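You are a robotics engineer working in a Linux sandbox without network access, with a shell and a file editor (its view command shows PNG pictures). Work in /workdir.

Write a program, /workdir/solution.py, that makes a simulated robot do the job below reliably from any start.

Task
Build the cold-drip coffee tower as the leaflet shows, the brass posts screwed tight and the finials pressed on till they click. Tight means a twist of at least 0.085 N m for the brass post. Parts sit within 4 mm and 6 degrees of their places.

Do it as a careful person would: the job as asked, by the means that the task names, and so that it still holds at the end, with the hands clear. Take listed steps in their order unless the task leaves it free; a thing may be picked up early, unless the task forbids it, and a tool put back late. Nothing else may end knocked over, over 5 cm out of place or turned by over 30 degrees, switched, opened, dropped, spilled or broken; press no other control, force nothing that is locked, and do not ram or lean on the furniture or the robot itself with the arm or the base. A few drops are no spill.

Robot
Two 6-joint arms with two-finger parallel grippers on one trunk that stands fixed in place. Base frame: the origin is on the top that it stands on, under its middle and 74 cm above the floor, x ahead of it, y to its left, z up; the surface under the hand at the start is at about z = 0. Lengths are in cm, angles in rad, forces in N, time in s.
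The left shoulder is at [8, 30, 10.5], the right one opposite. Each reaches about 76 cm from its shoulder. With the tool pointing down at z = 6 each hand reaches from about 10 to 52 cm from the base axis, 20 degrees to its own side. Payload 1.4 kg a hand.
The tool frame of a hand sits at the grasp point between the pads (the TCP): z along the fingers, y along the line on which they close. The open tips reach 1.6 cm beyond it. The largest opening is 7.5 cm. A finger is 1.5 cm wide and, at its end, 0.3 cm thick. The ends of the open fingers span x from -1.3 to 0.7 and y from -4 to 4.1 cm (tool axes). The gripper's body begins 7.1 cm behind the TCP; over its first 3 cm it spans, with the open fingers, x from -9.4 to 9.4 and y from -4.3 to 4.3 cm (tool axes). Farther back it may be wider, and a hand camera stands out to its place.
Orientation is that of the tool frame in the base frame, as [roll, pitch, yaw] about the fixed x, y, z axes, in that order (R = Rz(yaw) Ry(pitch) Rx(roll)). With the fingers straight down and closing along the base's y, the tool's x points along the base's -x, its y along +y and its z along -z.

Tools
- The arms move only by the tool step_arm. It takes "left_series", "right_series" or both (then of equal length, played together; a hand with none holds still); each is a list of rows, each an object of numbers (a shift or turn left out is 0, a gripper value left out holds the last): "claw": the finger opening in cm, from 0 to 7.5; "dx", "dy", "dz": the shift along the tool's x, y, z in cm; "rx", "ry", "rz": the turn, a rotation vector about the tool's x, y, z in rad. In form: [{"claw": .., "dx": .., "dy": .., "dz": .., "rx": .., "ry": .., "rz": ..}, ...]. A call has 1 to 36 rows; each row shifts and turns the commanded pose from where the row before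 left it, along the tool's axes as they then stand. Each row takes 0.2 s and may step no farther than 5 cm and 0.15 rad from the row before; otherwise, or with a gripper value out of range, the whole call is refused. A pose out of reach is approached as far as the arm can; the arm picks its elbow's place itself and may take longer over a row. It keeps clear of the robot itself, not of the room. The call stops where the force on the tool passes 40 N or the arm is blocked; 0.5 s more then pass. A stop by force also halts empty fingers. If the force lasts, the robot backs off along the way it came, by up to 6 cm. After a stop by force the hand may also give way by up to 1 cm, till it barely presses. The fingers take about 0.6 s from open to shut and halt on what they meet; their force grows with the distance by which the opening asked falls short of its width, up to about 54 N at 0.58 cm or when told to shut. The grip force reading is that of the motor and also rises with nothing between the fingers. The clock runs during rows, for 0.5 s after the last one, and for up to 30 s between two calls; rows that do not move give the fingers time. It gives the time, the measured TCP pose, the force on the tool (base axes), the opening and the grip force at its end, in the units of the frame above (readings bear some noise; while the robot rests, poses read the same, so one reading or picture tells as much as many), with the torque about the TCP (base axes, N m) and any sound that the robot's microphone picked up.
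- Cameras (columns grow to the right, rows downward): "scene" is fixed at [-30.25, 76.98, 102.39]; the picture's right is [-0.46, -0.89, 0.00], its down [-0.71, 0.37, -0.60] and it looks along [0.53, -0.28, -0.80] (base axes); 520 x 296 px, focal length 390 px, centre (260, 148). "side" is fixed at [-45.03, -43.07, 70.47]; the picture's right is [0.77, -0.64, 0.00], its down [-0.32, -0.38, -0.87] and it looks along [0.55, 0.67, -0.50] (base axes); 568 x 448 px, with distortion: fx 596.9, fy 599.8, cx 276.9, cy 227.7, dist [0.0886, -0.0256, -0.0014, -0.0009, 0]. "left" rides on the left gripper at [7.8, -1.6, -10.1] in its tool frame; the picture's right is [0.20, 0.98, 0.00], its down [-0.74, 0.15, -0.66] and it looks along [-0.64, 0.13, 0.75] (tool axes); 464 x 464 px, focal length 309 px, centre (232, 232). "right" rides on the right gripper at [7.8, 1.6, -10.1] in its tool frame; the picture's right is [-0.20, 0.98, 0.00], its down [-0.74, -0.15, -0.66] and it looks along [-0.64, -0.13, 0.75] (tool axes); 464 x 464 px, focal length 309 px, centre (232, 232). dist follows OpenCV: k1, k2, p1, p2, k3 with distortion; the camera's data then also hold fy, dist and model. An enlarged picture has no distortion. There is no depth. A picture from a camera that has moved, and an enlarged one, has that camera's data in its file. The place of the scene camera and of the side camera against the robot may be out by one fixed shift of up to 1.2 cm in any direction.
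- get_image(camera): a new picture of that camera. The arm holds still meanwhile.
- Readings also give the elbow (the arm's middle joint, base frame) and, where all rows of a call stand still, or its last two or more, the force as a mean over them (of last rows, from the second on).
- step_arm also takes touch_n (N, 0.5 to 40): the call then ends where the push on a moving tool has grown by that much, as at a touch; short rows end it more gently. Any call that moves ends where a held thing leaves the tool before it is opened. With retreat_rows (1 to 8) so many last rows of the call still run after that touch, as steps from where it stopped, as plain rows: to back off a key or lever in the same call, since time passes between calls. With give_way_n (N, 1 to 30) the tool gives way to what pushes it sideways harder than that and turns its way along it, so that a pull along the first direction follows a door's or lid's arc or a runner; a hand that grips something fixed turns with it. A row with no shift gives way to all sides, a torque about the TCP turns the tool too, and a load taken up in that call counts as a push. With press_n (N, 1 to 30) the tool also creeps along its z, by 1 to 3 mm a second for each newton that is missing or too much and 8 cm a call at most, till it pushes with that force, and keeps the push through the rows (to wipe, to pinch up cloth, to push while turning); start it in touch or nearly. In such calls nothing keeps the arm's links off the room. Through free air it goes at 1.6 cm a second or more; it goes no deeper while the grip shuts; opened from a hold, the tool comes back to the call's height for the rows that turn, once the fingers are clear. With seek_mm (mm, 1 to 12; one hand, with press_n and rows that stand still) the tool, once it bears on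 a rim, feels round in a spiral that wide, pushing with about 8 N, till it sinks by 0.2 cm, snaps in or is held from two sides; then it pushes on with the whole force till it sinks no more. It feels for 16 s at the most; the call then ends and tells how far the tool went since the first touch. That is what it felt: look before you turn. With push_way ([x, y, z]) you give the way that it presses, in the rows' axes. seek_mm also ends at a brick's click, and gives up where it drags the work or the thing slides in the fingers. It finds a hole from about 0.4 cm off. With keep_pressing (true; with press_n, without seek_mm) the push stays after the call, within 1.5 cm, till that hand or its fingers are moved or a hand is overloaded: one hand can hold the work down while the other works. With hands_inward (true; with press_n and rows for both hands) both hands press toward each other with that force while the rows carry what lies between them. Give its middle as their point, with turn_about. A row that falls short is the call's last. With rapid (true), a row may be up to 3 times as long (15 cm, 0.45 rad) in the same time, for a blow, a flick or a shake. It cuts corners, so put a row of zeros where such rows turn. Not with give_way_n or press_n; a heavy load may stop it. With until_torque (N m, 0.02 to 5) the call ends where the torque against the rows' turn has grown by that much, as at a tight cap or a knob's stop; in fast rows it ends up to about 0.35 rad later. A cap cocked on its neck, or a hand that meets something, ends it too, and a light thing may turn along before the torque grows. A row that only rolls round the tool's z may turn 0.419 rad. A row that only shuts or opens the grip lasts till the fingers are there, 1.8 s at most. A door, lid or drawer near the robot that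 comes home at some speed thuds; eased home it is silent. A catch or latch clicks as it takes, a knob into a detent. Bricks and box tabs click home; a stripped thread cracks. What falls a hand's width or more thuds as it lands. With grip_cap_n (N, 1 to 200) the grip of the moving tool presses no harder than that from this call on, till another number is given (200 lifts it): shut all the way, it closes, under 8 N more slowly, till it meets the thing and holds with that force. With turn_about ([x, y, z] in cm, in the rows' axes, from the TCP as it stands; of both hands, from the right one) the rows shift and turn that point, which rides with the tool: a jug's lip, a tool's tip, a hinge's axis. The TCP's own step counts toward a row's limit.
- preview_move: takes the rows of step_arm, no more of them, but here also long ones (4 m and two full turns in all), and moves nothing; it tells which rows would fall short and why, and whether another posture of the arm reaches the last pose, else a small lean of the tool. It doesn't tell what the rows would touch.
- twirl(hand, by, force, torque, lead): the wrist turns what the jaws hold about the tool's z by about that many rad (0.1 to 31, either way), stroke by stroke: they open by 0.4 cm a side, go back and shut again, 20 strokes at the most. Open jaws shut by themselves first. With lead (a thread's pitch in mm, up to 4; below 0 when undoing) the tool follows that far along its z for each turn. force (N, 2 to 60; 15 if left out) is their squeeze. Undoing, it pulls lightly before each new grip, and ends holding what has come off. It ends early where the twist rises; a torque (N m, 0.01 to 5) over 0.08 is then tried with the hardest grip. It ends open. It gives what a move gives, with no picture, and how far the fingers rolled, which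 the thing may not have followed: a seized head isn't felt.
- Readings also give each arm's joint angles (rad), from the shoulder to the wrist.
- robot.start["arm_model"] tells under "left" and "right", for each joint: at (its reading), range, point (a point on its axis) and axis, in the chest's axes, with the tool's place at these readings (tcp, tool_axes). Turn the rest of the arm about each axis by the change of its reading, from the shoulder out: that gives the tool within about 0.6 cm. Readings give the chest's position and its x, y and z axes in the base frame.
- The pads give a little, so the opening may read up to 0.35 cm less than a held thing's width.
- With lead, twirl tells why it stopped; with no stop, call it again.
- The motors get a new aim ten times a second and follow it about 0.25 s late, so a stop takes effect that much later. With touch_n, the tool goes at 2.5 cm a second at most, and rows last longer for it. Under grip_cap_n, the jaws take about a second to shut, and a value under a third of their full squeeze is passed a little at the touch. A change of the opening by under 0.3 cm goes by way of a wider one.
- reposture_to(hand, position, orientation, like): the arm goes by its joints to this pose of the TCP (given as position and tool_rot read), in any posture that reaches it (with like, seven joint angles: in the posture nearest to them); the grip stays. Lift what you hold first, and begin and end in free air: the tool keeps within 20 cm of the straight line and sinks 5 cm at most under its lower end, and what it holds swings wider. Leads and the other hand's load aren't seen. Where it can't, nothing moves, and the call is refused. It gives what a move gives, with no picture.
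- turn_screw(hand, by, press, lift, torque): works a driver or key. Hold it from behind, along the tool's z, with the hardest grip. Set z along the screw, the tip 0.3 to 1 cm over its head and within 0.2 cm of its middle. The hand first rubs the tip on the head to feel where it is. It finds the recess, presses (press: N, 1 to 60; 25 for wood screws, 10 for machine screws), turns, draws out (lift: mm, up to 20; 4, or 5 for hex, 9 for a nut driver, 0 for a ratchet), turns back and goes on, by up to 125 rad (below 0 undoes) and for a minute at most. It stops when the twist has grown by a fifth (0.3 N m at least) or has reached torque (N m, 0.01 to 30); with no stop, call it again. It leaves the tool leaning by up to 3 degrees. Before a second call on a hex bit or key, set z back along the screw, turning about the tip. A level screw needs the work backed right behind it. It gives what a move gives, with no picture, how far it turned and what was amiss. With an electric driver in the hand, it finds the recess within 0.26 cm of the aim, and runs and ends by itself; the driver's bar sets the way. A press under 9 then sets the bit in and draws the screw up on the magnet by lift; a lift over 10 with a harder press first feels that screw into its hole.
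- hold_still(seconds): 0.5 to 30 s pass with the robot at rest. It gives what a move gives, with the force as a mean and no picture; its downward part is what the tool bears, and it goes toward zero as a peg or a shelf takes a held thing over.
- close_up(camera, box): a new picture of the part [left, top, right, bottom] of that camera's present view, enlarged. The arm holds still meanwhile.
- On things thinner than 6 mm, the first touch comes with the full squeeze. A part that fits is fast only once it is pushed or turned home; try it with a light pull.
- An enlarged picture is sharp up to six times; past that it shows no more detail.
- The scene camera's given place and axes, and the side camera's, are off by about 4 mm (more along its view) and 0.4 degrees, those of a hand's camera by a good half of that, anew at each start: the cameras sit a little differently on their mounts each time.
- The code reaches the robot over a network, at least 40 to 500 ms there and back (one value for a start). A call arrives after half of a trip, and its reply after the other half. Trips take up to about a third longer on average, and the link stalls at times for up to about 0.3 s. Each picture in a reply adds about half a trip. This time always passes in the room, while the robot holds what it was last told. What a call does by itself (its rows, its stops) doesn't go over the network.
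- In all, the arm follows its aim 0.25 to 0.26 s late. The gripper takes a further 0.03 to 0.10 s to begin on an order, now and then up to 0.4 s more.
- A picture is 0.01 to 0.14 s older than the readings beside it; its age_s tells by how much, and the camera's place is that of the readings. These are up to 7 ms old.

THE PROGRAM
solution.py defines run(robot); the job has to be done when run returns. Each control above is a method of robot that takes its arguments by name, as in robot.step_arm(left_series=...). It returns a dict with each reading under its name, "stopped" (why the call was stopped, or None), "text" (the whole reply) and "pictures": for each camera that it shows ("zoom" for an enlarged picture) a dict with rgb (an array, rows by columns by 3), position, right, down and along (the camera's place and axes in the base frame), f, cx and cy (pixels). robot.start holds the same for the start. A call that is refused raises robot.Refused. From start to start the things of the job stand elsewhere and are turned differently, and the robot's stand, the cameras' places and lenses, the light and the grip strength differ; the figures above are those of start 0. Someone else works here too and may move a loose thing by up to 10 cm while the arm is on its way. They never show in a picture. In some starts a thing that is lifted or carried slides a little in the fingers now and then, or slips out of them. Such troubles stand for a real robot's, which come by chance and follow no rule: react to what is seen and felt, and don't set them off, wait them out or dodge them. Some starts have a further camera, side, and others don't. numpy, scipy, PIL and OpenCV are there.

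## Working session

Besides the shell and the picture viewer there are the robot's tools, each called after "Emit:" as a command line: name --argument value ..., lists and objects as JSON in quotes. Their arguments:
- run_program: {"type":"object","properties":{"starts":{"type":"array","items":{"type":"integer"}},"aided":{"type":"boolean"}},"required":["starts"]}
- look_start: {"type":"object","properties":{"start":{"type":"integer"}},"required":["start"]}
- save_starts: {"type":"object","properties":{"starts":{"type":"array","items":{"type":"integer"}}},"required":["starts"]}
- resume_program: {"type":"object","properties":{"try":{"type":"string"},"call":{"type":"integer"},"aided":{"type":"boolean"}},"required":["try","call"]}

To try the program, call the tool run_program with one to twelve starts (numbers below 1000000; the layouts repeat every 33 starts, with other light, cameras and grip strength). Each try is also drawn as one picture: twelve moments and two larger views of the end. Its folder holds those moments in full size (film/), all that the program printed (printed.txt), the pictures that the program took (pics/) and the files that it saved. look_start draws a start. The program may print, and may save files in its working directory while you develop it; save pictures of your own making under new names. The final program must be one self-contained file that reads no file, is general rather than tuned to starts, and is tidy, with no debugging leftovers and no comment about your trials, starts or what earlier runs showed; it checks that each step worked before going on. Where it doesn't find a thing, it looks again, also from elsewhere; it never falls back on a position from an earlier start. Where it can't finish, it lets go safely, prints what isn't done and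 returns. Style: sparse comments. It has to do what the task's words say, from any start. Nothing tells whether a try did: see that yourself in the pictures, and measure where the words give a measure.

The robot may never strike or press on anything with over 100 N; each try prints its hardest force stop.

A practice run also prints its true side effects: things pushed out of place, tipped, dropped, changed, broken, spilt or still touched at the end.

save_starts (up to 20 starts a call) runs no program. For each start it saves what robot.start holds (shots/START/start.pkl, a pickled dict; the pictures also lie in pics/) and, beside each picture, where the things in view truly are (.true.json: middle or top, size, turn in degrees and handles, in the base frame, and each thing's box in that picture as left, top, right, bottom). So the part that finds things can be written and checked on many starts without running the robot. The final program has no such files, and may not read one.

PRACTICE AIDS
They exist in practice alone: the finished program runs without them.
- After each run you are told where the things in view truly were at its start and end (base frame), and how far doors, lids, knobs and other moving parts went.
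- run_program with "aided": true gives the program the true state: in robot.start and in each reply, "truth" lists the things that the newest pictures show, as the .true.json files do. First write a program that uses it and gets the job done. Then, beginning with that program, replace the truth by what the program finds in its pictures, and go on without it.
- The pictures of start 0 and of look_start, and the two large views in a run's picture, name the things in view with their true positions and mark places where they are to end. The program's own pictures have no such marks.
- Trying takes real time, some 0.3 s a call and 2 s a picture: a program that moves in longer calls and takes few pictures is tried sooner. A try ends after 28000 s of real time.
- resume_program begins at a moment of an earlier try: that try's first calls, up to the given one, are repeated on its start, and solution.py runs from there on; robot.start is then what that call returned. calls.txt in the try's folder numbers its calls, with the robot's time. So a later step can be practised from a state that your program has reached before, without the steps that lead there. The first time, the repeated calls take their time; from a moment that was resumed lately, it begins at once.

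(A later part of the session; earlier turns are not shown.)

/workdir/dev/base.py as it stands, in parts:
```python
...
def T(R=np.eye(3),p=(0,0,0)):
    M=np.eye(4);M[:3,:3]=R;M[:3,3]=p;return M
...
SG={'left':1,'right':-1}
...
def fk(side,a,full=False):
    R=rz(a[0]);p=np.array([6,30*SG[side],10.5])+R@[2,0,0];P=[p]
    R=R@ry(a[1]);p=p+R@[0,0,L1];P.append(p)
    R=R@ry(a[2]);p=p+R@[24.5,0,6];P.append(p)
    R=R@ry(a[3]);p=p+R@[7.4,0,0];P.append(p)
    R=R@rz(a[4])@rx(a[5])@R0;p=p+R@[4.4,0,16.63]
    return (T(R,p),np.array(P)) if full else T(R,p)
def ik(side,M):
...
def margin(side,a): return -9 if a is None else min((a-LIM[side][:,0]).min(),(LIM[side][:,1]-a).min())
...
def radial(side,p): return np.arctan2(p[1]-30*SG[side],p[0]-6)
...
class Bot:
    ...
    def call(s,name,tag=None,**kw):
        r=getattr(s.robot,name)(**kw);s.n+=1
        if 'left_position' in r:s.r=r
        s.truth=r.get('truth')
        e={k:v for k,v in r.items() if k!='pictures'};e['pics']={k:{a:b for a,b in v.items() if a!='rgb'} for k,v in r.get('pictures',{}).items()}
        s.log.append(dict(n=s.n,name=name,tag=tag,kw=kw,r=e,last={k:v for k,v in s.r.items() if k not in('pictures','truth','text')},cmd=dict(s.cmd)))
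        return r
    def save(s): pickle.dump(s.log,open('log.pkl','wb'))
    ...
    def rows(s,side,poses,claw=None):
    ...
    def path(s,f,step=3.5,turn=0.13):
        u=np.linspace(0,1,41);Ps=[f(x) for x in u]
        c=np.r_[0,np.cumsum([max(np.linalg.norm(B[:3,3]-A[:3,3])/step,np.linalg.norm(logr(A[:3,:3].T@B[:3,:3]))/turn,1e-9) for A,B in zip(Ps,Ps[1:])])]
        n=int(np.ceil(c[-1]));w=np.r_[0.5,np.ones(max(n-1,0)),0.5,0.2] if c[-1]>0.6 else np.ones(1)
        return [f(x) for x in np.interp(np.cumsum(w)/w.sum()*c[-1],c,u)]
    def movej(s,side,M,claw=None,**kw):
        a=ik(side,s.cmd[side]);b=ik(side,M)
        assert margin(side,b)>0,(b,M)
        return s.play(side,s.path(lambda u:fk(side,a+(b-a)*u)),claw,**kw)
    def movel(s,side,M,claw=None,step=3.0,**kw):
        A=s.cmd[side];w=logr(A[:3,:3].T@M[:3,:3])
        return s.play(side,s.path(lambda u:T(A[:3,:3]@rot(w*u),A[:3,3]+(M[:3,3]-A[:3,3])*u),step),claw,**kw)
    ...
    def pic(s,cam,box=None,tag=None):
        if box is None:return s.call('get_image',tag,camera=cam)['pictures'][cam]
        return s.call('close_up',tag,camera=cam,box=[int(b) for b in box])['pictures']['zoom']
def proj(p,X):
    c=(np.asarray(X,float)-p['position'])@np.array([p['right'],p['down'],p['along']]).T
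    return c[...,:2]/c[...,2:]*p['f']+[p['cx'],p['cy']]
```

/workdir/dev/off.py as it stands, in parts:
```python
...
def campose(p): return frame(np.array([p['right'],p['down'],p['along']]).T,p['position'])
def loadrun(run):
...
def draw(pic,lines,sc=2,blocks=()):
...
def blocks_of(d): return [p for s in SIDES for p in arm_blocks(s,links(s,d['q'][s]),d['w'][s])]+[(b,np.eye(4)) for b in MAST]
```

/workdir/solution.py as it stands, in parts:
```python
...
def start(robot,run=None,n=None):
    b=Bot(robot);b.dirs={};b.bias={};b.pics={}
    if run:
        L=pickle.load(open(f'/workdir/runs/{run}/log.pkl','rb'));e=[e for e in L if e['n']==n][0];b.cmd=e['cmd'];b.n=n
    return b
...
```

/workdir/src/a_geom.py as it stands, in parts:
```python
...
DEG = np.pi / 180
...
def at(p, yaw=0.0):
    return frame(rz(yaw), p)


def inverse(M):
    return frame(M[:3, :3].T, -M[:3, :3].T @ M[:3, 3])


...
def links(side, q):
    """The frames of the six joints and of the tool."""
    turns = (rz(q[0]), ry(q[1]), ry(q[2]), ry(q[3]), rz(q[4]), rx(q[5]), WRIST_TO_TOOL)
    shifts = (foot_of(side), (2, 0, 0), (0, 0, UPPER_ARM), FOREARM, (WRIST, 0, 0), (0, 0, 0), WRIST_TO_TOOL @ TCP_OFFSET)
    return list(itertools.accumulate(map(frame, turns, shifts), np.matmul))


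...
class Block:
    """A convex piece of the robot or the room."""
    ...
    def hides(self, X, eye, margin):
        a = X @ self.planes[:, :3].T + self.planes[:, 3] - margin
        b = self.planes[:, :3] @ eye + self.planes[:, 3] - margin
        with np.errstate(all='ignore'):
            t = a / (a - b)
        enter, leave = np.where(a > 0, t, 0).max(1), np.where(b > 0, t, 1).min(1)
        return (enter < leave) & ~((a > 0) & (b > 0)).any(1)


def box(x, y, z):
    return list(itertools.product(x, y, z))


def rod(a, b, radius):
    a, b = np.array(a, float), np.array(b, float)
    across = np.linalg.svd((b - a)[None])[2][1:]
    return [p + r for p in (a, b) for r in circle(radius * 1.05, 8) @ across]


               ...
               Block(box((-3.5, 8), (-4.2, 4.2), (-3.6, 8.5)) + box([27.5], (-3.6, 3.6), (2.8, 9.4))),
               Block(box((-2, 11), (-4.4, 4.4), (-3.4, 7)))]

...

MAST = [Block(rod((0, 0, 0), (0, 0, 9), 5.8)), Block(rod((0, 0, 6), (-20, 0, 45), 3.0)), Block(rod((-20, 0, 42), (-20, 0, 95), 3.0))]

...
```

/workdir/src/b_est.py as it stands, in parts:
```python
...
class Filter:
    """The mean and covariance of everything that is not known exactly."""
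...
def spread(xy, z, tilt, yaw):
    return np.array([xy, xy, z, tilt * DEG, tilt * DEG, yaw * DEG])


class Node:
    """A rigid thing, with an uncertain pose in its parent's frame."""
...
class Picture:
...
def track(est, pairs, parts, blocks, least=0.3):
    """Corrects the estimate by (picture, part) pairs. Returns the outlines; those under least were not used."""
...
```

View /workdir/my/a.png

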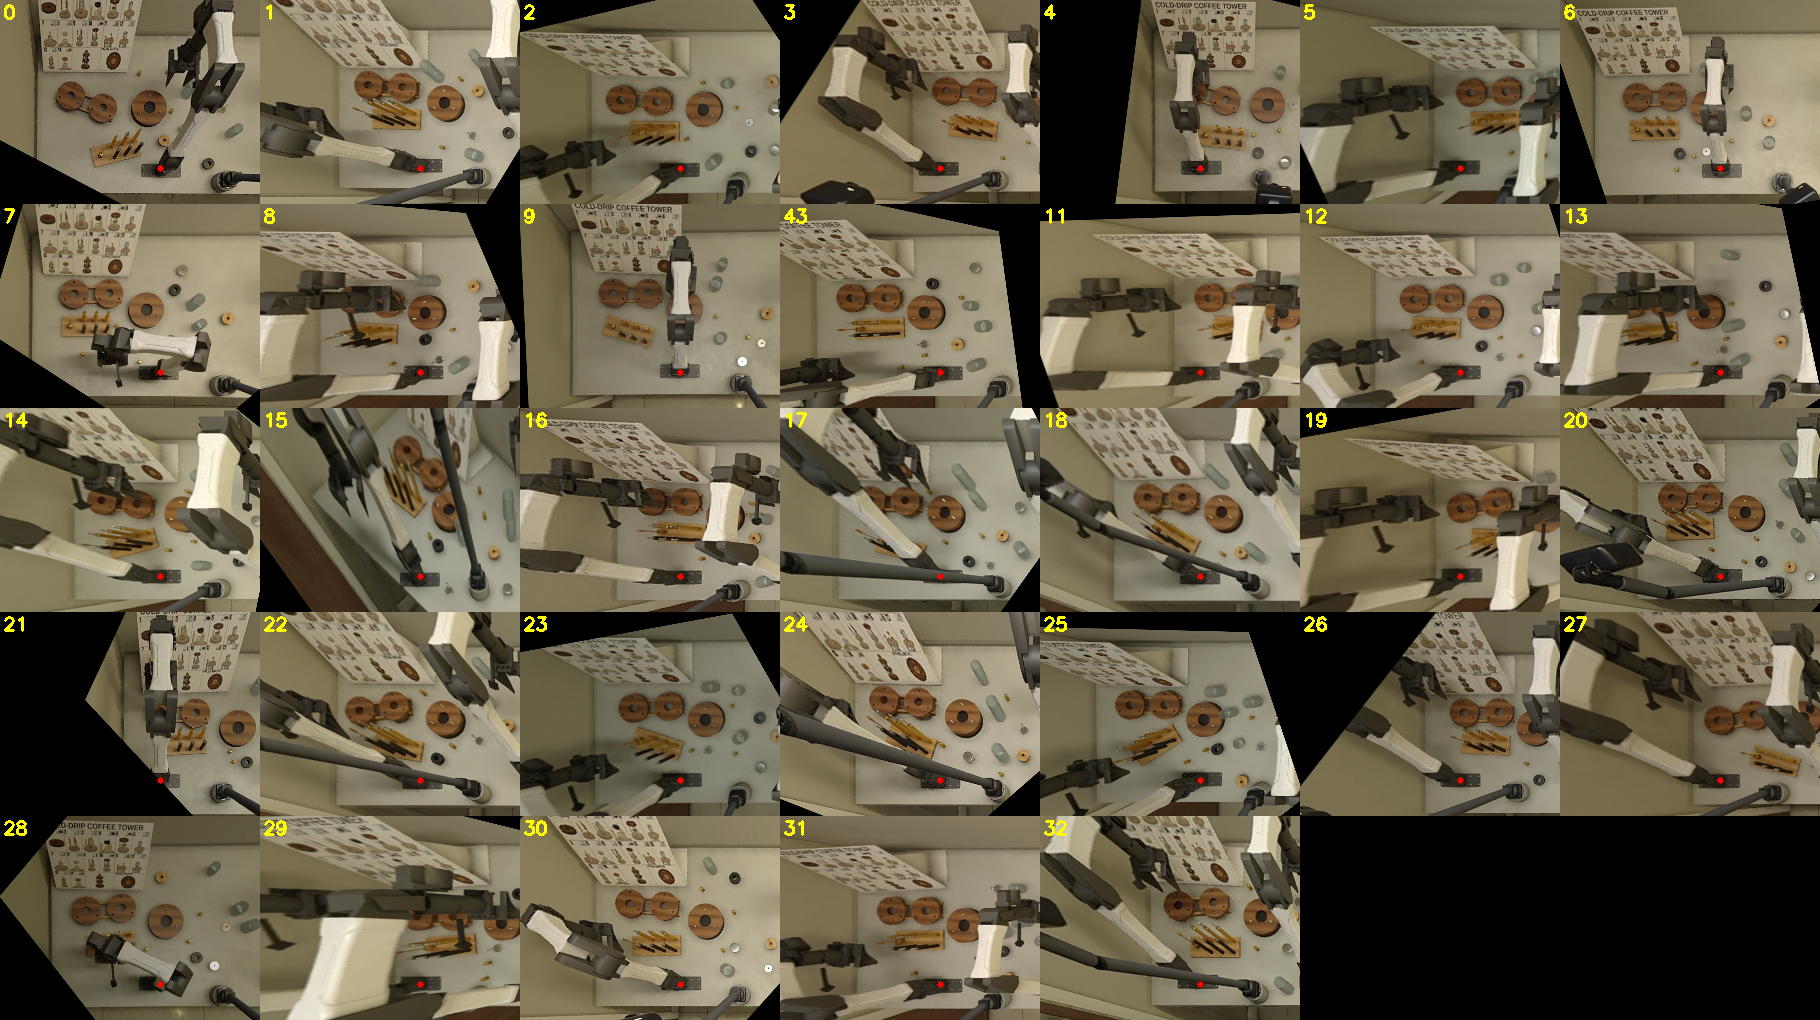

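```bash
cd /workdir; python - <<'E'
s=open('src/a_geom.py').read()
s=s.replace("Block(box((-2, 11), (-4.4, 4.4), (-3.4, 7)))]","Block(box((-2, 11), (-4.2, 4.2), (-3.4, 3.6)) + box((3.5, 11), (-3.2, 3.2), [10]))]")
s=s.replace("MAST = [Block(rod((0, 0, 0), (0, 0, 9), 5.8)), Block(rod((0, 0, 6), (-20, 0, 45), 3.0)), Block(rod((-20, 0, 42), (-20, 0, 95), 3.0))]",
"MAST = [Block(rod((0, 0, 0), (0, 0, 9), 5.4)), Block(rod((1, 0, 8), (-16, 0, 55), 2.6)), Block(box((-19, -6), (-6, 6), (54, 68)))]")
open('src/a_geom.py','w').write(s)
E
cat > my/t3.py <<'E'
exec(open('/workdir/dev/off.py').read())
res={}
for S in map(int,sys.argv[1:]):
    pics,truth=loadrun(f'009_start{S}');ims=[];t0=time.time();res[S]=[];last={}
    for d in pics:
        if d['tag']!='hand': continue
        est=Filter();side=d['cam'];Tl=links(side,d['q'][side])[6]
        tool=Node(est,'tool',Tl,[.5,.5,.5,.04,.04,.04]);cam=Node(est,'cam',inverse(Tl)@campose(d),[1e-4]*6,tool)
        parts=[Node(est,k[0],at([k[1],k[2],t['foot_top_z'][0]],np.radians(t['yaw']+90)),spread(.03,.02,.05,.3)) for k,t in truth.items()]
        p=Picture(cam,d);lines=track(est,[(p,x) for x in parts],parts,blocks_of(d))
        good=[l for l in lines if l.quality>.3];x=est.x[:6];sd=np.sqrt(np.diag(est.P))[:6]
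        print(S,side[0],'q',np.round(d['q'][side],2),'n',len(good),len(lines),'Q %.2f'%np.mean([l.quality for l in good] or [0]),'t',np.round(x[:3]*10,1),'r',np.round(x[3:]/DEG,2),'sd',np.round(sd[:3].max()*10,1),np.round(sd[3:].max()/DEG,2))
        res[S].append((side,d['q'][side],x.copy(),est.P[:6,:6].copy(),len(good),len(lines)))
        ims.append(draw(p,lines,1))
    print(time.time()-t0)
    cv2.imwrite(f'/workdir/my/s{S}.png',np.vstack([np.hstack([i[:340] for i in ims[j:j+4]]) for j in(0,4,8)]))
pickle.dump(res,open('/workdir/my/res.pkl','wb'))
E
python my/t3.py 1 2 6
```

```text
1 l q [-0.09 -0.34  0.15  1.41 -0.    0.  ] n 0 0 Q 0.00 t [0. 0. 0.] r [0. 0. 0.] sd 5.0 2.29
1 r q [-0.61 -0.34  0.14  1.44  0.    0.  ] n 0 0 Q 0.00 t [0. 0. 0.] r [0. 0. 0.] sd 5.0 2.29
1 l q [ 0.52 -0.35  0.15  1.42  0.01 -0.  ] n 0 0 Q 0.00 t [0. 0. 0.] r [0. 0. 0.] sd 5.0 2.29
1 r q [-0.01 -0.35  0.15  1.43  0.    0.  ] n 0 0 Q 0.00 t [0. 0. 0.] r [0. 0. 0.] sd 5.0 2.29
1 l q [ 0.52 -0.21  0.28  1.49 -0.   -0.  ] n 0 0 Q 0.00 t [0. 0. 0.] r [0. 0. 0.] sd 5.0 2.29
1 r q [-0.   -0.22  0.28  1.49  0.    0.  ] n 0 0 Q 0.00 t [0. 0. 0.] r [0. 0. 0.] sd 5.0 2.29
1 l q [-0.26 -0.22  0.28  1.49 -0.    0.  ] n 0 0 Q 0.00 t [0. 0. 0.] r [0. 0. 0.] sd 5.0 2.29
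1 r q [ 0.61 -0.21  0.28  1.5   0.    0.01] n 0 0 Q 0.00 t [0. 0. 0.] r [0. 0. 0.] sd 5.0 2.29
1 l q [-1.04 -0.22  0.29  1.5  -0.    0.  ] n 0 0 Q 0.00 t [0. 0. 0.] r [0. 0. 0.] sd 5.0 2.29
1 r q [-0.7  -0.21  0.28  1.49 -0.   -0.  ] n 0 0 Q 0.00 t [0. 0. 0.] r [0. 0. 0.] sd 5.0 2.29
1 l q [-1.32 -0.34  0.15  1.43  0.   -0.  ] n 0 0 Q 0.00 t [0. 0. 0.] r [0. 0. 0.] sd 5.0 2.29
1 r q [ 0.61 -0.34  0.15  1.43  0.    0.  ] n 0 0 Q 0.00 t [0. 0. 0.] r [0. 0. 0.] sd 5.0 2.29
1 l q [-0.71 -0.34  0.14  1.42  0.01 -0.02] n 0 0 Q 0.00 t [0. 0. 0.] r [0. 0. 0.] sd 5.0 2.29
1 r q [ 1.23 -0.35  0.15  1.42 -0.    0.01] n 0 0 Q 0.00 t [0. 0. 0.] r [0. 0. 0.] sd 5.0 2.29
2.699183940887451
2 l q [-0.09 -0.34  0.14  1.42 -0.    0.01] n 0 0 Q 0.00 t [0. 0. 0.] r [0. 0. 0.] sd 5.0 2.29
2 r q [-0.61 -0.34  0.15  1.43 -0.01  0.01] n 0 0 Q 0.00 t [0. 0. 0.] r [0. 0. 0.] sd 5.0 2.29
2 l q [ 0.52 -0.34  0.14  1.42  0.01 -0.01] n 0 0 Q 0.00 t [0. 0. 0.] r [0. 0. 0.] sd 5.0 2.29
2 r q [-0.   -0.35  0.15  1.43  0.01  0.01] n 0 0 Q 0.00 t [0. 0. 0.] r [0. 0. 0.] sd 5.0 2.29
2 l q [ 0.52 -0.21  0.28  1.49 -0.   -0.  ] n 0 0 Q 0.00 t [0. 0. 0.] r [0. 0. 0.] sd 5.0 2.29
2 r q [ 0.   -0.21  0.28  1.49  0.    0.01] n 0 0 Q 0.00 t [0. 0. 0.] r [0. 0. 0.] sd 5.0 2.29
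2 l q [-0.26 -0.21  0.28  1.49 -0.01  0.01] n 0 0 Q 0.00 t [0. 0. 0.] r [0. 0. 0.] sd 5.0 2.29
2 r q [ 0.61 -0.21  0.28  1.49  0.    0.  ] n 0 0 Q 0.00 t [0. 0. 0.] r [0. 0. 0.] sd 5.0 2.29
2 l q [-1.05 -0.21  0.28  1.5  -0.    0.01] n 0 0 Q 0.00 t [0. 0. 0.] r [0. 0. 0.] sd 5.0 2.29
2 r q [-0.7  -0.21  0.28  1.5  -0.01  0.  ] n 0 0 Q 0.00 t [0. 0. 0.] r [0. 0. 0.] sd 5.0 2.29
2 l q [-1.31 -0.34  0.14  1.43 -0.01  0.  ] n 0 0 Q 0.00 t [0. 0. 0.] r [0. 0. 0.] sd 5.0 2.29
2 r q [ 0.61 -0.34  0.15  1.43  0.    0.01] n 0 0 Q 0.00 t [0. 0. 0.] r [0. 0. 0.] sd 5.0 2.29
2 l q [-0.7  -0.34  0.14  1.43  0.   -0.01] n 0 0 Q 0.00 t [0. 0. 0.] r [0. 0. 0.] sd 5.0 2.29
2 r q [ 1.22 -0.35  0.15  1.42  0.    0.  ] n 0 0 Q 0.00 t [0. 0. 0.] r [0. 0. 0.] sd 5.0 2.29
2.454425096511841
6 l q [-0.09 -0.34  0.14  1.42 -0.01 -0.01] n 0 0 Q 0.00 t [0. 0. 0.] r [0. 0. 0.] sd 5.0 2.29
6 r q [-0.61 -0.34  0.13  1.43 -0.    0.01] n 0 0 Q 0.00 t [0. 0. 0.] r [0. 0. 0.] sd 5.0 2.29
6 l q [ 0.52 -0.34  0.15  1.42  0.   -0.01] n 0 0 Q 0.00 t [0. 0. 0.] r [0. 0. 0.] sd 5.0 2.29
6 r q [ 0.01 -0.35  0.15  1.43  0.    0.  ] n 0 0 Q 0.00 t [0. 0. 0.] r [0. 0. 0.] sd 5.0 2.29
6 l q [ 0.52 -0.21  0.28  1.49  0.   -0.01] n 0 0 Q 0.00 t [0. 0. 0.] r [0. 0. 0.] sd 5.0 2.29
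6 r q [ 0.   -0.22  0.28  1.49 -0.    0.  ] n 0 0 Q 0.00 t [0. 0. 0.] r [0. 0. 0.] sd 5.0 2.29
6 l q [-0.26 -0.21  0.29  1.49 -0.   -0.  ] n 0 0 Q 0.00 t [0. 0. 0.] r [0. 0. 0.] sd 5.0 2.29
6 r q [ 0.61 -0.21  0.28  1.5   0.    0.  ] n 0 0 Q 0.00 t [0. 0. 0.] r [0. 0. 0.] sd 5.0 2.29
6 l q [-1.05 -0.22  0.29  1.49 -0.   -0.  ] n 0 0 Q 0.00 t [0. 0. 0.] r [0. 0. 0.] sd 5.0 2.29
6 r q [-0.69 -0.21  0.28  1.5  -0.    0.01] n 0 0 Q 0.00 t [0. 0. 0.] r [0. 0. 0.] sd 5.0 2.29
6 l q [-1.31 -0.34  0.15  1.44 -0.01 -0.  ] n 0 0 Q 0.00 t [0. 0. 0.] r [0. 0. 0.] sd 5.0 2.29
6 r q [ 0.62 -0.34  0.15  1.43  0.    0.  ] n 0 0 Q 0.00 t [0. 0. 0.] r [0. 0. 0.] sd 5.0 2.29
6 l q [-0.7  -0.35  0.15  1.43 -0.   -0.  ] n 0 0 Q 0.00 t [0. 0. 0.] r [0. 0. 0.] sd 5.0 2.29
6 r q [ 1.22 -0.34  0.14  1.43  0.    0.  ] n 0 0 Q 0.00 t [0. 0. 0.] r [0. 0. 0.] sd 5.0 2.29
2.35758900642395
```

```bash
cd /workdir; python - <<'E'
s=open('src/a_geom.py').read()
s=s.replace("""        a = X @ self.planes[:, :3].T + self.planes[:, 3] - margin
        b = self.planes[:, :3] @ eye + self.planes[:, 3] - margin
""","""        a = X @ self.planes[:, :3].T + self.planes[:, 3] - margin
        b = self.planes[:, :3] @ eye + self.planes[:, 3] - margin
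        if b.max() < 1:
            return np.zeros(len(X), bool)
""")
open('src/a_geom.py','w').write(s)
s=open('my/t3.py').read()
s=s.replace("print(S,side[0],'q',np.round(d['q'][side],2),","if len(good)>2 and sd[3:].max()<.5*DEG: out.append(' '.join(map(str,(S,side[0],np.round(d['q'][side][[0,1]],2),").replace("np.round(sd[3:].max()/DEG,2))","np.round(sd[3:].max()/DEG,2)))))").replace("ims=[];","ims=[];out=[];").replace("print(time.time()-t0)","print('\\n'.join(sorted(out,key=lambda s:s.split()[1])));print(time.time()-t0)")
open('my/t3.py','w').write(s)
E
python my/t3.py 1 2 6 7
```

```text
1 l [-0.09 -0.34] n 10 10 Q 0.79 t [-4.4 -4.4 -8.8] r [-0.27 -6.45 -1.72] sd 0.3 0.07
1 l [ 0.52 -0.35] n 8 8 Q 0.80 t [-6.5 11.6 -8.5] r [-0.19 -6.37 -1.64] sd 0.5 0.09
1 l [ 0.52 -0.21] n 9 9 Q 0.77 t [-3.8 11.4 -0. ] r [-0.09 -6.68 -1.4 ] sd 0.3 0.08
1 l [-0.26 -0.22] n 9 9 Q 0.77 t [-3.4 -8.6  0.2] r [-0.21 -6.62 -1.79] sd 0.4 0.08
1 l [-1.04 -0.22] n 4 5 Q 0.70 t [-15.4 -22.7   3.8] r [ 0.08 -6.32 -1.9 ] sd 0.6 0.22
1 l [-1.32 -0.34] n 5 5 Q 0.76 t [-21.2 -28.3   1.6] r [-0.41 -5.83 -1.56] sd 0.8 0.12
1 l [-0.71 -0.34] n 5 6 Q 0.79 t [ -9.9 -19.   -5.2] r [-0.01 -6.54 -1.56] sd 0.8 0.14
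1 r [ 0.61 -0.21] n 3 3 Q 0.87 t [ 3.9 -0.7 -0.7] r [-0.46  1.18 -3.46] sd 1.4 0.24
1 r [ 0.61 -0.34] n 7 7 Q 0.85 t [ 5.  -2.   1.6] r [-0.85  1.51 -3.71] sd 0.6 0.09
1 r [ 1.23 -0.35] n 15 15 Q 0.81 t [ 7.2 -4.1  3.3] r [-0.63  1.67 -3.85] sd 0.5 0.07
9.113554000854492
2 l [-0.09 -0.34] n 6 6 Q 0.74 t [ 0.5 -0.5 -3.5] r [ 0.09 -2.25 -1.08] sd 0.4 0.09
2 l [ 0.52 -0.34] n 7 7 Q 0.77 t [-0.7  4.1 -1.7] r [ 0.63 -2.18 -1.15] sd 0.5 0.09
2 l [ 0.52 -0.21] n 8 8 Q 0.73 t [-0.1  4.5 -0.7] r [ 0.65 -2.24 -1.06] sd 0.3 0.08
2 l [-0.26 -0.21] n 7 7 Q 0.73 t [ 1.5 -2.2 -1.5] r [ 0.04 -2.41 -1.13] sd 0.4 0.09
2 l [-1.05 -0.21] n 4 4 Q 0.78 t [-1.5 -6.6  1.1] r [-0.47 -1.84 -1.01] sd 0.6 0.19
2 l [-1.31 -0.34] n 5 5 Q 0.72 t [-3.  -8.4  0.6] r [-0.58 -1.54 -0.68] sd 0.8 0.14
2 l [-0.7  -0.34] n 5 5 Q 0.70 t [ 0.4 -4.7 -1.2] r [-0.17 -2.28 -0.56] sd 1.3 0.19
2 r [ 0.61 -0.21] n 5 5 Q 0.71 t [ 0.  -1.5  0.6] r [-1.42  1.25 -0.94] sd 0.7 0.2
2 r [ 0.61 -0.34] n 6 6 Q 0.78 t [0.1 0.  1.5] r [-1.    1.85 -1.08] sd 0.6 0.11
2 r [ 1.22 -0.35] n 13 13 Q 0.69 t [ 3.8 -0.6  4.1] r [-0.47  2.34 -1.34] sd 0.6 0.08
9.579460620880127
6 l [-0.09 -0.34] n 5 5 Q 0.75 t [ 0.3  3.8 -0.7] r [-1.66 -0.1   0.59] sd 0.8 0.14
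6 l [ 0.52 -0.34] n 11 11 Q 0.77 t [ 0.7  2.  -1.1] r [-1.41  0.25  0.54] sd 0.5 0.09
6 l [ 0.52 -0.21] n 7 7 Q 0.88 t [-0.8  2.6 -2.3] r [-1.3   0.17  0.49] sd 0.7 0.15
6 l [-0.26 -0.21] n 4 4 Q 0.72 t [-0.7  3.8 -0.5] r [-1.97 -0.51  0.71] sd 0.7 0.16
6 l [-1.05 -0.22] n 3 3 Q 0.72 t [-1.6  4.1 -0.5] r [-2.25 -0.11  0.5 ] sd 0.7 0.19
6 l [-0.7  -0.35] n 4 4 Q 0.75 t [-0.1  2.4 -0.8] r [-2.08 -0.02  1.08] sd 0.6 0.17
6 r [ 0.62 -0.34] n 4 4 Q 0.82 t [-0.1 -0.5  3.1] r [ 1.6   0.14 -2.28] sd 1.7 0.23
6 r [ 1.22 -0.34] n 12 12 Q 0.71 t [-0.8 -3.7  5.4] r [ 1.54  0.69 -2.09] sd 0.9 0.09
7.630314350128174
7 l [-0.09 -0.34] n 5 5 Q 0.76 t [3.4 0.9 0.2] r [0.61 0.99 0.14] sd 0.8 0.14
7 l [ 0.53 -0.34] n 8 8 Q 0.81 t [ 4.  -3.9 -2. ] r [0.74 1.24 0.17] sd 0.7 0.12
7 l [ 0.52 -0.2 ] n 5 5 Q 0.89 t [ 1.2 -2.5 -0.7] r [0.76 0.95 0.06] sd 0.6 0.18
7 l [-0.26 -0.2 ] n 7 7 Q 0.70 t [ 1.2  1.  -0.3] r [0.47 0.9  0.01] sd 0.4 0.09
7 l [-1.05 -0.21] n 6 6 Q 0.72 t [ 3.7  3.9 -0.6] r [0.52 1.05 0.02] sd 0.6 0.13
7 l [-1.31 -0.34] n 3 3 Q 0.71 t [ 6.7  3.5 -1.9] r [0.3  1.38 0.03] sd 1.1 0.25
7 l [-0.7  -0.35] n 6 6 Q 0.71 t [ 3.8  1.3 -1. ] r [0.26 1.39 0.51] sd 0.7 0.15
7 r [ 0.62 -0.34] n 5 5 Q 0.57 t [ 5.5  2.  -2.6] r [-0.47  1.95  4.7 ] sd 1.6 0.24
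7 r [ 1.22 -0.35] n 9 10 Q 0.69 t [9.3 1.1 1.4] r [-0.59  1.86  4.61] sd 0.8 0.12
7.675116777420044
```

```bash
cd /workdir; cat > dev/tour5.py <<'E'
def run(robot):
    b=Bot(robot);s='left';rng=np.random.default_rng(1)
    a=ik(s,b.cmd[s]);a[1]-=0.22;b.movej(s,fk(s,a))
    b.movej(s,tool([28,28,24],0,0.4));b.pic('scene',tag='scene')
    P=np.array([t['centre'] for t in b.truth if t['name'] in('black post','brass post','round deck')]);c=P.mean(0);top=P[:,1].max()
    def safe(a):
        M,J=fk(s,a,True);X=np.array([[0,0,1.6],[9,0,-11],[-9.4,4.8,-6.4],[-9.4,-4.8,-6.4]])@M[:3,:3].T+M[:3,3];A=np.vstack([X,J[2:]])
        return margin(s,a)>0.06 and X[:,2].min()>17 and A[:,0].max()<50 and A[:,1].max()<top-2 and A[:,1].min()>-8 and a[1]>-0.3 and X[:,0].min()>10
    n=0;cur=ik(s,b.cmd[s])
    for tries in range(200000):
        p=rng.uniform([12,-5,18],[50,top,36]);M=tool(p,radial(s,p)+rng.uniform(-1.7,1.7),rng.uniform(-0.3,0.7));a=ik(s,M)
        if a is None or not safe(a):continue
        C=M[:3,:3]@[7.8,-1.6,-10.1]+p;d=(P-C)@M[:3,:3];d/=np.linalg.norm(d,axis=1)[:,None]
        if (d@[-0.4,0.12,0.91]>0.9).sum()<4:continue
        if not all(safe(cur+(a-cur)*u) for u in np.linspace(0.1,1,10)):continue
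        b.movej(s,M);b.pic(s,tag='hand');cur=a;n+=1
        if n%6==0:
            for k in range(3):
                b.movel(s,T(M[:3,:3],p+rng.uniform(-0.8,0.8,3)),step=0.5);b.pic(s,tag='small')
        if n>=22:break
    b.save()
E
cat dev/base.py dev/tour5.py > solution.py
```

```text
(no output)
```

Emit:
run_program --starts '[1,2,6,7,9,12]' --aided true

```text
start 1: the program ran to its end; ended at 81 s after 65 calls; force stops 0; side effects: none; picture: runs/013_start1/film.png
truly, at the start (base frame, cm): tall glass beaker middle [50.5, 21.7, 3.7], turned -16.0 degrees; beaker collar middle [22.2, -13.9, 0.9], turned -6.0 degrees; narrow coffee glass middle [56.7, 0.0, 3.3], turned 110.0 degrees; stemmed steel filter middle [21.0, 4.4, 1.9], turned -23.0 degrees; steel drip spreader middle [47.9, -22.6, 0.9], turned 9.0 degrees; wide water glass middle [10.4, 1.0, 3.6], turned -130.0 degrees; wooden water lid middle [42.9, 1.1, 0.9], turned 125.0 degrees; brass drip valve middle [29.4, 50.7, 5.8], turned -91.0 degrees; round deck middle [44.1, 37.7, 1.9], turned -94.0 degrees; round deck middle [45.1, 54.7, 1.9], turned -94.0 degrees; black post middle [26.2, 33.3, 6.3], turned -91.0 degrees; black post middle [26.3, 38.8, 6.3], turned -91.0 degrees; black post middle [26.5, 44.3, 6.3], turned -91.0 degrees; brass post middle [31.8, 33.2, 6.7], turned -91.0 degrees; brass post middle [31.9, 38.7, 6.7], turned -91.0 degrees; brass finial middle [15.0, 19.3, 1.1], turned 8.0 degrees
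truly, at the end (base frame, cm): tall glass beaker middle [50.5, 21.7, 3.7], turned -16.0 degrees; beaker collar middle [22.2, -13.9, 0.9], turned -6.0 degrees; narrow coffee glass middle [56.7, 0.0, 3.3], turned 110.0 degrees; stemmed steel filter middle [21.0, 4.4, 1.9], turned -23.0 degrees; steel drip spreader middle [47.9, -22.6, 0.9], turned 9.0 degrees; wide water glass middle [10.4, 1.0, 3.6], turned -130.0 degrees; wooden water lid middle [42.9, 1.1, 0.9], turned 125.0 degrees; brass drip valve middle [29.4, 50.7, 5.8], turned -91.0 degrees; round deck middle [44.1, 37.7, 1.9], turned -94.0 degrees; round deck middle [45.1, 54.7, 1.9], turned -94.0 degrees; black post middle [26.2, 33.3, 6.3], turned -91.0 degrees; black post middle [26.3, 38.8, 6.3], turned -91.0 degrees; black post middle [26.5, 44.3, 6.3], turned -91.0 degrees; brass post middle [31.8, 33.2, 6.7], turned -91.0 degrees; brass post middle [31.9, 38.7, 6.7], turned -91.0 degrees; brass finial middle [15.0, 19.3, 1.1], turned 8.0 degrees

start 2: the program ran to its end; ended at 72 s after 65 calls; force stops 0; side effects: none; picture: runs/013_start2/film.png
truly, at the start (base frame, cm): tall glass beaker middle [37.2, -18.2, 3.7], turned -142.0 degrees; beaker collar middle [15.4, -5.8, 0.9], turned 48.0 degrees; narrow coffee glass middle [49.2, 4.5, 3.3], turned -88.0 degrees; stemmed steel filter middle [29.6, -4.6, 1.9], turned -157.0 degrees; steel drip spreader middle [15.9, -17.6, 0.9], turned -69.0 degrees; wide water glass middle [11.9, 10.7, 3.6], turned 12.0 degrees; wooden water lid middle [49.8, -16.3, 0.9], turned -142.0 degrees; brass drip valve middle [25.5, 49.9, 5.8], turned -91.0 degrees; round deck middle [40.1, 39.5, 1.9], turned -93.0 degrees; round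 deck middle [41.1, 56.5, 1.9], turned -93.0 degrees; black post middle [22.4, 32.5, 6.3], turned -91.0 degrees; black post middle [22.5, 38.0, 6.3], turned -91.0 degrees; black post middle [22.6, 43.5, 6.3], turned -91.0 degrees; brass post middle [28.0, 32.4, 6.7], turned -91.0 degrees; brass finial middle [21.7, 26.1, 1.1], turned -1.0 degrees; brass post middle [28.1, 37.9, 6.7], turned -91.0 degrees
truly, at the end (base frame, cm): tall glass beaker middle [37.2, -18.2, 3.7], turned -142.0 degrees; beaker collar middle [15.4, -5.8, 0.9], turned 48.0 degrees; narrow coffee glass middle [49.2, 4.5, 3.3], turned -88.0 degrees; stemmed steel filter middle [29.6, -4.6, 1.9], turned -157.0 degrees; steel drip spreader middle [15.9, -17.6, 0.9], turned -69.0 degrees; wide water glass middle [11.9, 10.7, 3.6], turned 12.0 degrees; wooden water lid middle [49.8, -16.3, 0.9], turned -142.0 degrees; brass drip valve middle [25.5, 49.9, 5.8], turned -91.0 degrees; round deck middle [40.1, 39.5, 1.9], turned -93.0 degrees; round deck middle [41.1, 56.5, 1.9], turned -93.0 degrees; black post middle [22.4, 32.5, 6.3], turned -91.0 degrees; black post middle [22.5, 38.0, 6.3], turned -91.0 degrees; black post middle [22.6, 43.5, 6.3], turned -91.0 degrees; brass post middle [28.0, 32.4, 6.7], turned -91.0 degrees; brass finial middle [21.7, 26.1, 1.1], turned -1.0 degrees; brass post middle [28.1, 37.9, 6.7], turned -91.0 degrees

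start 6: the program ran to its end; ended at 84 s after 65 calls; force stops 0; side effects: none; picture: runs/013_start6/film.png
truly, at the start (base frame, cm): tall glass beaker middle [33.3, 17.9, 3.7], turned -138.0 degrees; beaker collar middle [14.3, 50.8, 0.9], turned 3.0 degrees; narrow coffee glass middle [54.5, 38.1, 3.3], turned 77.0 degrees; stemmed steel filter middle [15.5, 37.8, 1.9], turned -165.0 degrees; steel drip spreader middle [50.3, 27.4, 0.9], turned 29.0 degrees; wide water glass middle [18.9, 6.7, 3.6], turned -24.0 degrees; wooden water lid middle [30.5, 6.5, 0.9], turned 154.0 degrees; brass drip valve middle [26.2, 71.5, 5.8], turned -89.0 degrees; round deck middle [42.3, 54.5, 1.9], turned -89.0 degrees; round deck middle [41.9, 71.5, 1.9], turned -89.0 degrees; black post middle [23.7, 54.0, 6.3], turned -89.0 degrees; black post middle [23.6, 59.5, 6.3], turned -89.0 degrees; black post middle [23.5, 65.0, 6.3], turned -89.0 degrees; brass post middle [29.3, 54.1, 6.7], turned -89.0 degrees; brass finial middle [13.0, 43.7, 1.1], turned -156.0 degrees; brass post middle [29.2, 59.6, 6.7], turned -89.0 degrees
truly, at the end (base frame, cm): tall glass beaker middle [33.3, 17.9, 3.7], turned -138.0 degrees; beaker collar middle [14.3, 50.8, 0.9], turned 3.0 degrees; narrow coffee glass middle [54.5, 38.1, 3.3], turned 77.0 degrees; stemmed steel filter middle [15.5, 37.8, 1.9], turned -165.0 degrees; steel drip spreader middle [50.3, 27.4, 0.9], turned 29.0 degrees; wide water glass middle [18.9, 6.7, 3.6], turned -24.0 degrees; wooden water lid middle [30.5, 6.5, 0.9], turned 154.0 degrees; brass drip valve middle [26.2, 71.5, 5.8], turned -89.0 degrees; round deck middle [42.3, 54.5, 1.9], turned -89.0 degrees; round deck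 middle [41.9, 71.5, 1.9], turned -89.0 degrees; black post middle [23.7, 54.0, 6.3], turned -89.0 degrees; black post middle [23.6, 59.5, 6.3], turned -89.0 degrees; black post middle [23.5, 65.0, 6.3], turned -89.0 degrees; brass post middle [29.3, 54.1, 6.7], turned -89.0 degrees; brass finial middle [13.0, 43.7, 1.1], turned -156.0 degrees; brass post middle [29.2, 59.6, 6.7], turned -89.0 degrees

start 7: the program ran to its end; ended at 90 s after 65 calls; force stops 0; side effects: none; picture: runs/013_start7/film.png
truly, at the start (base frame, cm): tall glass beaker middle [39.4, 14.0, 3.7], turned 77.0 degrees; beaker collar middle [46.9, 22.5, 0.9], turned -89.0 degrees; narrow coffee glass middle [28.4, 12.2, 3.3], turned 41.0 degrees; stemmed steel filter middle [18.2, 13.2, 1.9], turned 82.0 degrees; steel drip spreader middle [56.7, 18.9, 0.9], turned -63.0 degrees; wide water glass middle [20.0, 27.2, 3.6], turned 38.0 degrees; wooden water lid middle [32.7, -3.4, 0.9], turned 166.0 degrees; brass drip valve middle [28.7, 74.4, 5.8], turned -90.0 degrees; round deck middle [44.5, 55.5, 1.9], turned -89.0 degrees; round deck middle [44.2, 72.5, 1.9], turned -89.0 degrees; black post middle [26.0, 56.9, 6.3], turned -90.0 degrees; black post middle [26.0, 62.4, 6.3], turned -90.0 degrees; black post middle [26.0, 67.9, 6.3], turned -90.0 degrees; brass post middle [31.6, 56.9, 6.7], turned -90.0 degrees; brass finial middle [11.0, 40.1, 1.1], turned -26.0 degrees; brass post middle [31.6, 62.4, 6.7], turned -90.0 degrees
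truly, at the end (base frame, cm): tall glass beaker middle [39.4, 14.0, 3.7], turned 77.0 degrees; beaker collar middle [46.9, 22.5, 0.9], turned -89.0 degrees; narrow coffee glass middle [28.4, 12.2, 3.3], turned 41.0 degrees; stemmed steel filter middle [18.2, 13.2, 1.9], turned 82.0 degrees; steel drip spreader middle [56.7, 18.9, 0.9], turned -63.0 degrees; wide water glass middle [20.0, 27.2, 3.6], turned 38.0 degrees; wooden water lid middle [32.7, -3.4, 0.9], turned 166.0 degrees; brass drip valve middle [28.7, 74.4, 5.8], turned -90.0 degrees; round deck middle [44.5, 55.5, 1.9], turned -89.0 degrees; round deck middle [44.2, 72.5, 1.9], turned -89.0 degrees; black post middle [26.0, 56.9, 6.3], turned -90.0 degrees; black post middle [26.0, 62.4, 6.3], turned -90.0 degrees; black post middle [26.0, 67.9, 6.3], turned -90.0 degrees; brass post middle [31.6, 56.9, 6.7], turned -90.0 degrees; brass finial middle [11.0, 40.1, 1.1], turned -26.0 degrees; brass post middle [31.6, 62.4, 6.7], turned -90.0 degrees

start 9: the program ran to its end; ended at 79 s after 65 calls; force stops 0; side effects: none; picture: runs/013_start9/film.png
truly, at the start (base frame, cm): tall glass beaker middle [21.8, 10.2, 3.7], turned 11.0 degrees; beaker collar middle [20.3, 31.2, 0.9], turned -24.0 degrees; narrow coffee glass middle [57.0, 9.5, 3.3], turned -36.0 degrees; stemmed steel filter middle [19.8, -10.7, 1.9], turned -83.0 degrees; steel drip spreader middle [10.7, -0.8, 0.9], turned -83.0 degrees; wide water glass middle [47.8, 12.5, 3.6], turned 108.0 degrees; wooden water lid middle [34.2, -12.9, 0.9], turned -31.0 degrees; brass drip valve middle [28.1, 63.0, 5.8], turned -107.0 degrees; round deck middle [44.1, 45.4, 1.9], turned -90.0 degrees; round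 deck middle [44.1, 62.4, 1.9], turned -90.0 degrees; black post middle [20.4, 47.0, 6.3], turned -107.0 degrees; black post middle [22.0, 52.3, 6.3], turned -107.0 degrees; black post middle [23.6, 57.5, 6.3], turned -107.0 degrees; brass post middle [25.8, 45.4, 6.7], turned -107.0 degrees; brass finial middle [47.9, 34.6, 1.1], turned 125.0 degrees; brass post middle [27.4, 50.7, 6.7], turned -107.0 degrees
truly, at the end (base frame, cm): tall glass beaker middle [21.8, 10.2, 3.7], turned 11.0 degrees; beaker collar middle [20.3, 31.2, 0.9], turned -24.0 degrees; narrow coffee glass middle [57.0, 9.5, 3.3], turned -36.0 degrees; stemmed steel filter middle [19.8, -10.7, 1.9], turned -83.0 degrees; steel drip spreader middle [10.7, -0.8, 0.9], turned -83.0 degrees; wide water glass middle [47.8, 12.5, 3.6], turned 108.0 degrees; wooden water lid middle [34.2, -12.9, 0.9], turned -31.0 degrees; brass drip valve middle [28.1, 63.0, 5.8], turned -107.0 degrees; round deck middle [44.1, 45.4, 1.9], turned -90.0 degrees; round deck middle [44.1, 62.4, 1.9], turned -90.0 degrees; black post middle [20.4, 47.0, 6.3], turned -107.0 degrees; black post middle [22.0, 52.3, 6.3], turned -107.0 degrees; black post middle [23.6, 57.5, 6.3], turned -107.0 degrees; brass post middle [25.8, 45.4, 6.7], turned -107.0 degrees; brass finial middle [47.9, 34.6, 1.1], turned 125.0 degrees; brass post middle [27.4, 50.7, 6.7], turned -107.0 degrees

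start 12: the program ran to its end; ended at 72 s after 65 calls; force stops 0; side effects: none; picture: runs/013_start12/film.png
truly, at the start (base frame, cm): tall glass beaker middle [38.7, -11.2, 3.7], turned -19.0 degrees; beaker collar middle [19.4, 19.0, 0.9], turned 116.0 degrees; narrow coffee glass middle [58.3, -3.3, 3.3], turned 40.0 degrees; stemmed steel filter middle [13.7, 10.1, 1.9], turned -44.0 degrees; steel drip spreader middle [27.1, -8.2, 0.9], turned 171.0 degrees; wide water glass middle [52.4, 8.4, 3.6], turned -33.0 degrees; wooden water lid middle [18.6, -20.6, 0.9], turned 41.0 degrees; brass drip valve middle [28.9, 50.1, 5.8], turned -93.0 degrees; round deck middle [43.1, 34.6, 1.9], turned -89.0 degrees; round deck middle [42.8, 51.6, 1.9], turned -89.0 degrees; black post middle [25.3, 32.7, 6.3], turned -93.0 degrees; black post middle [25.6, 38.2, 6.3], turned -93.0 degrees; black post middle [25.8, 43.7, 6.3], turned -93.0 degrees; brass post middle [30.9, 32.5, 6.7], turned -93.0 degrees; brass finial middle [11.1, 49.3, 1.1], turned -43.0 degrees; brass post middle [31.2, 38.0, 6.7], turned -93.0 degrees
truly, at the end (base frame, cm): tall glass beaker middle [38.7, -11.2, 3.7], turned -19.0 degrees; beaker collar middle [19.4, 19.0, 0.9], turned 116.0 degrees; narrow coffee glass middle [58.3, -3.3, 3.3], turned 40.0 degrees; stemmed steel filter middle [13.7, 10.1, 1.9], turned -44.0 degrees; steel drip spreader middle [27.1, -8.2, 0.9], turned 171.0 degrees; wide water glass middle [52.4, 8.4, 3.6], turned -33.0 degrees; wooden water lid middle [18.6, -20.6, 0.9], turned 41.0 degrees; brass drip valve middle [28.9, 50.1, 5.8], turned -93.0 degrees; round deck middle [43.1, 34.6, 1.9], turned -89.0 degrees; round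 deck middle [42.8, 51.6, 1.9], turned -89.0 degrees; black post middle [25.3, 32.7, 6.3], turned -93.0 degrees; black post middle [25.6, 38.2, 6.3], turned -93.0 degrees; black post middle [25.8, 43.7, 6.3], turned -93.0 degrees; brass post middle [30.9, 32.5, 6.7], turned -93.0 degrees; brass finial middle [11.1, 49.3, 1.1], turned -43.0 degrees; brass post middle [31.2, 38.0, 6.7], turned -93.0 degrees
```

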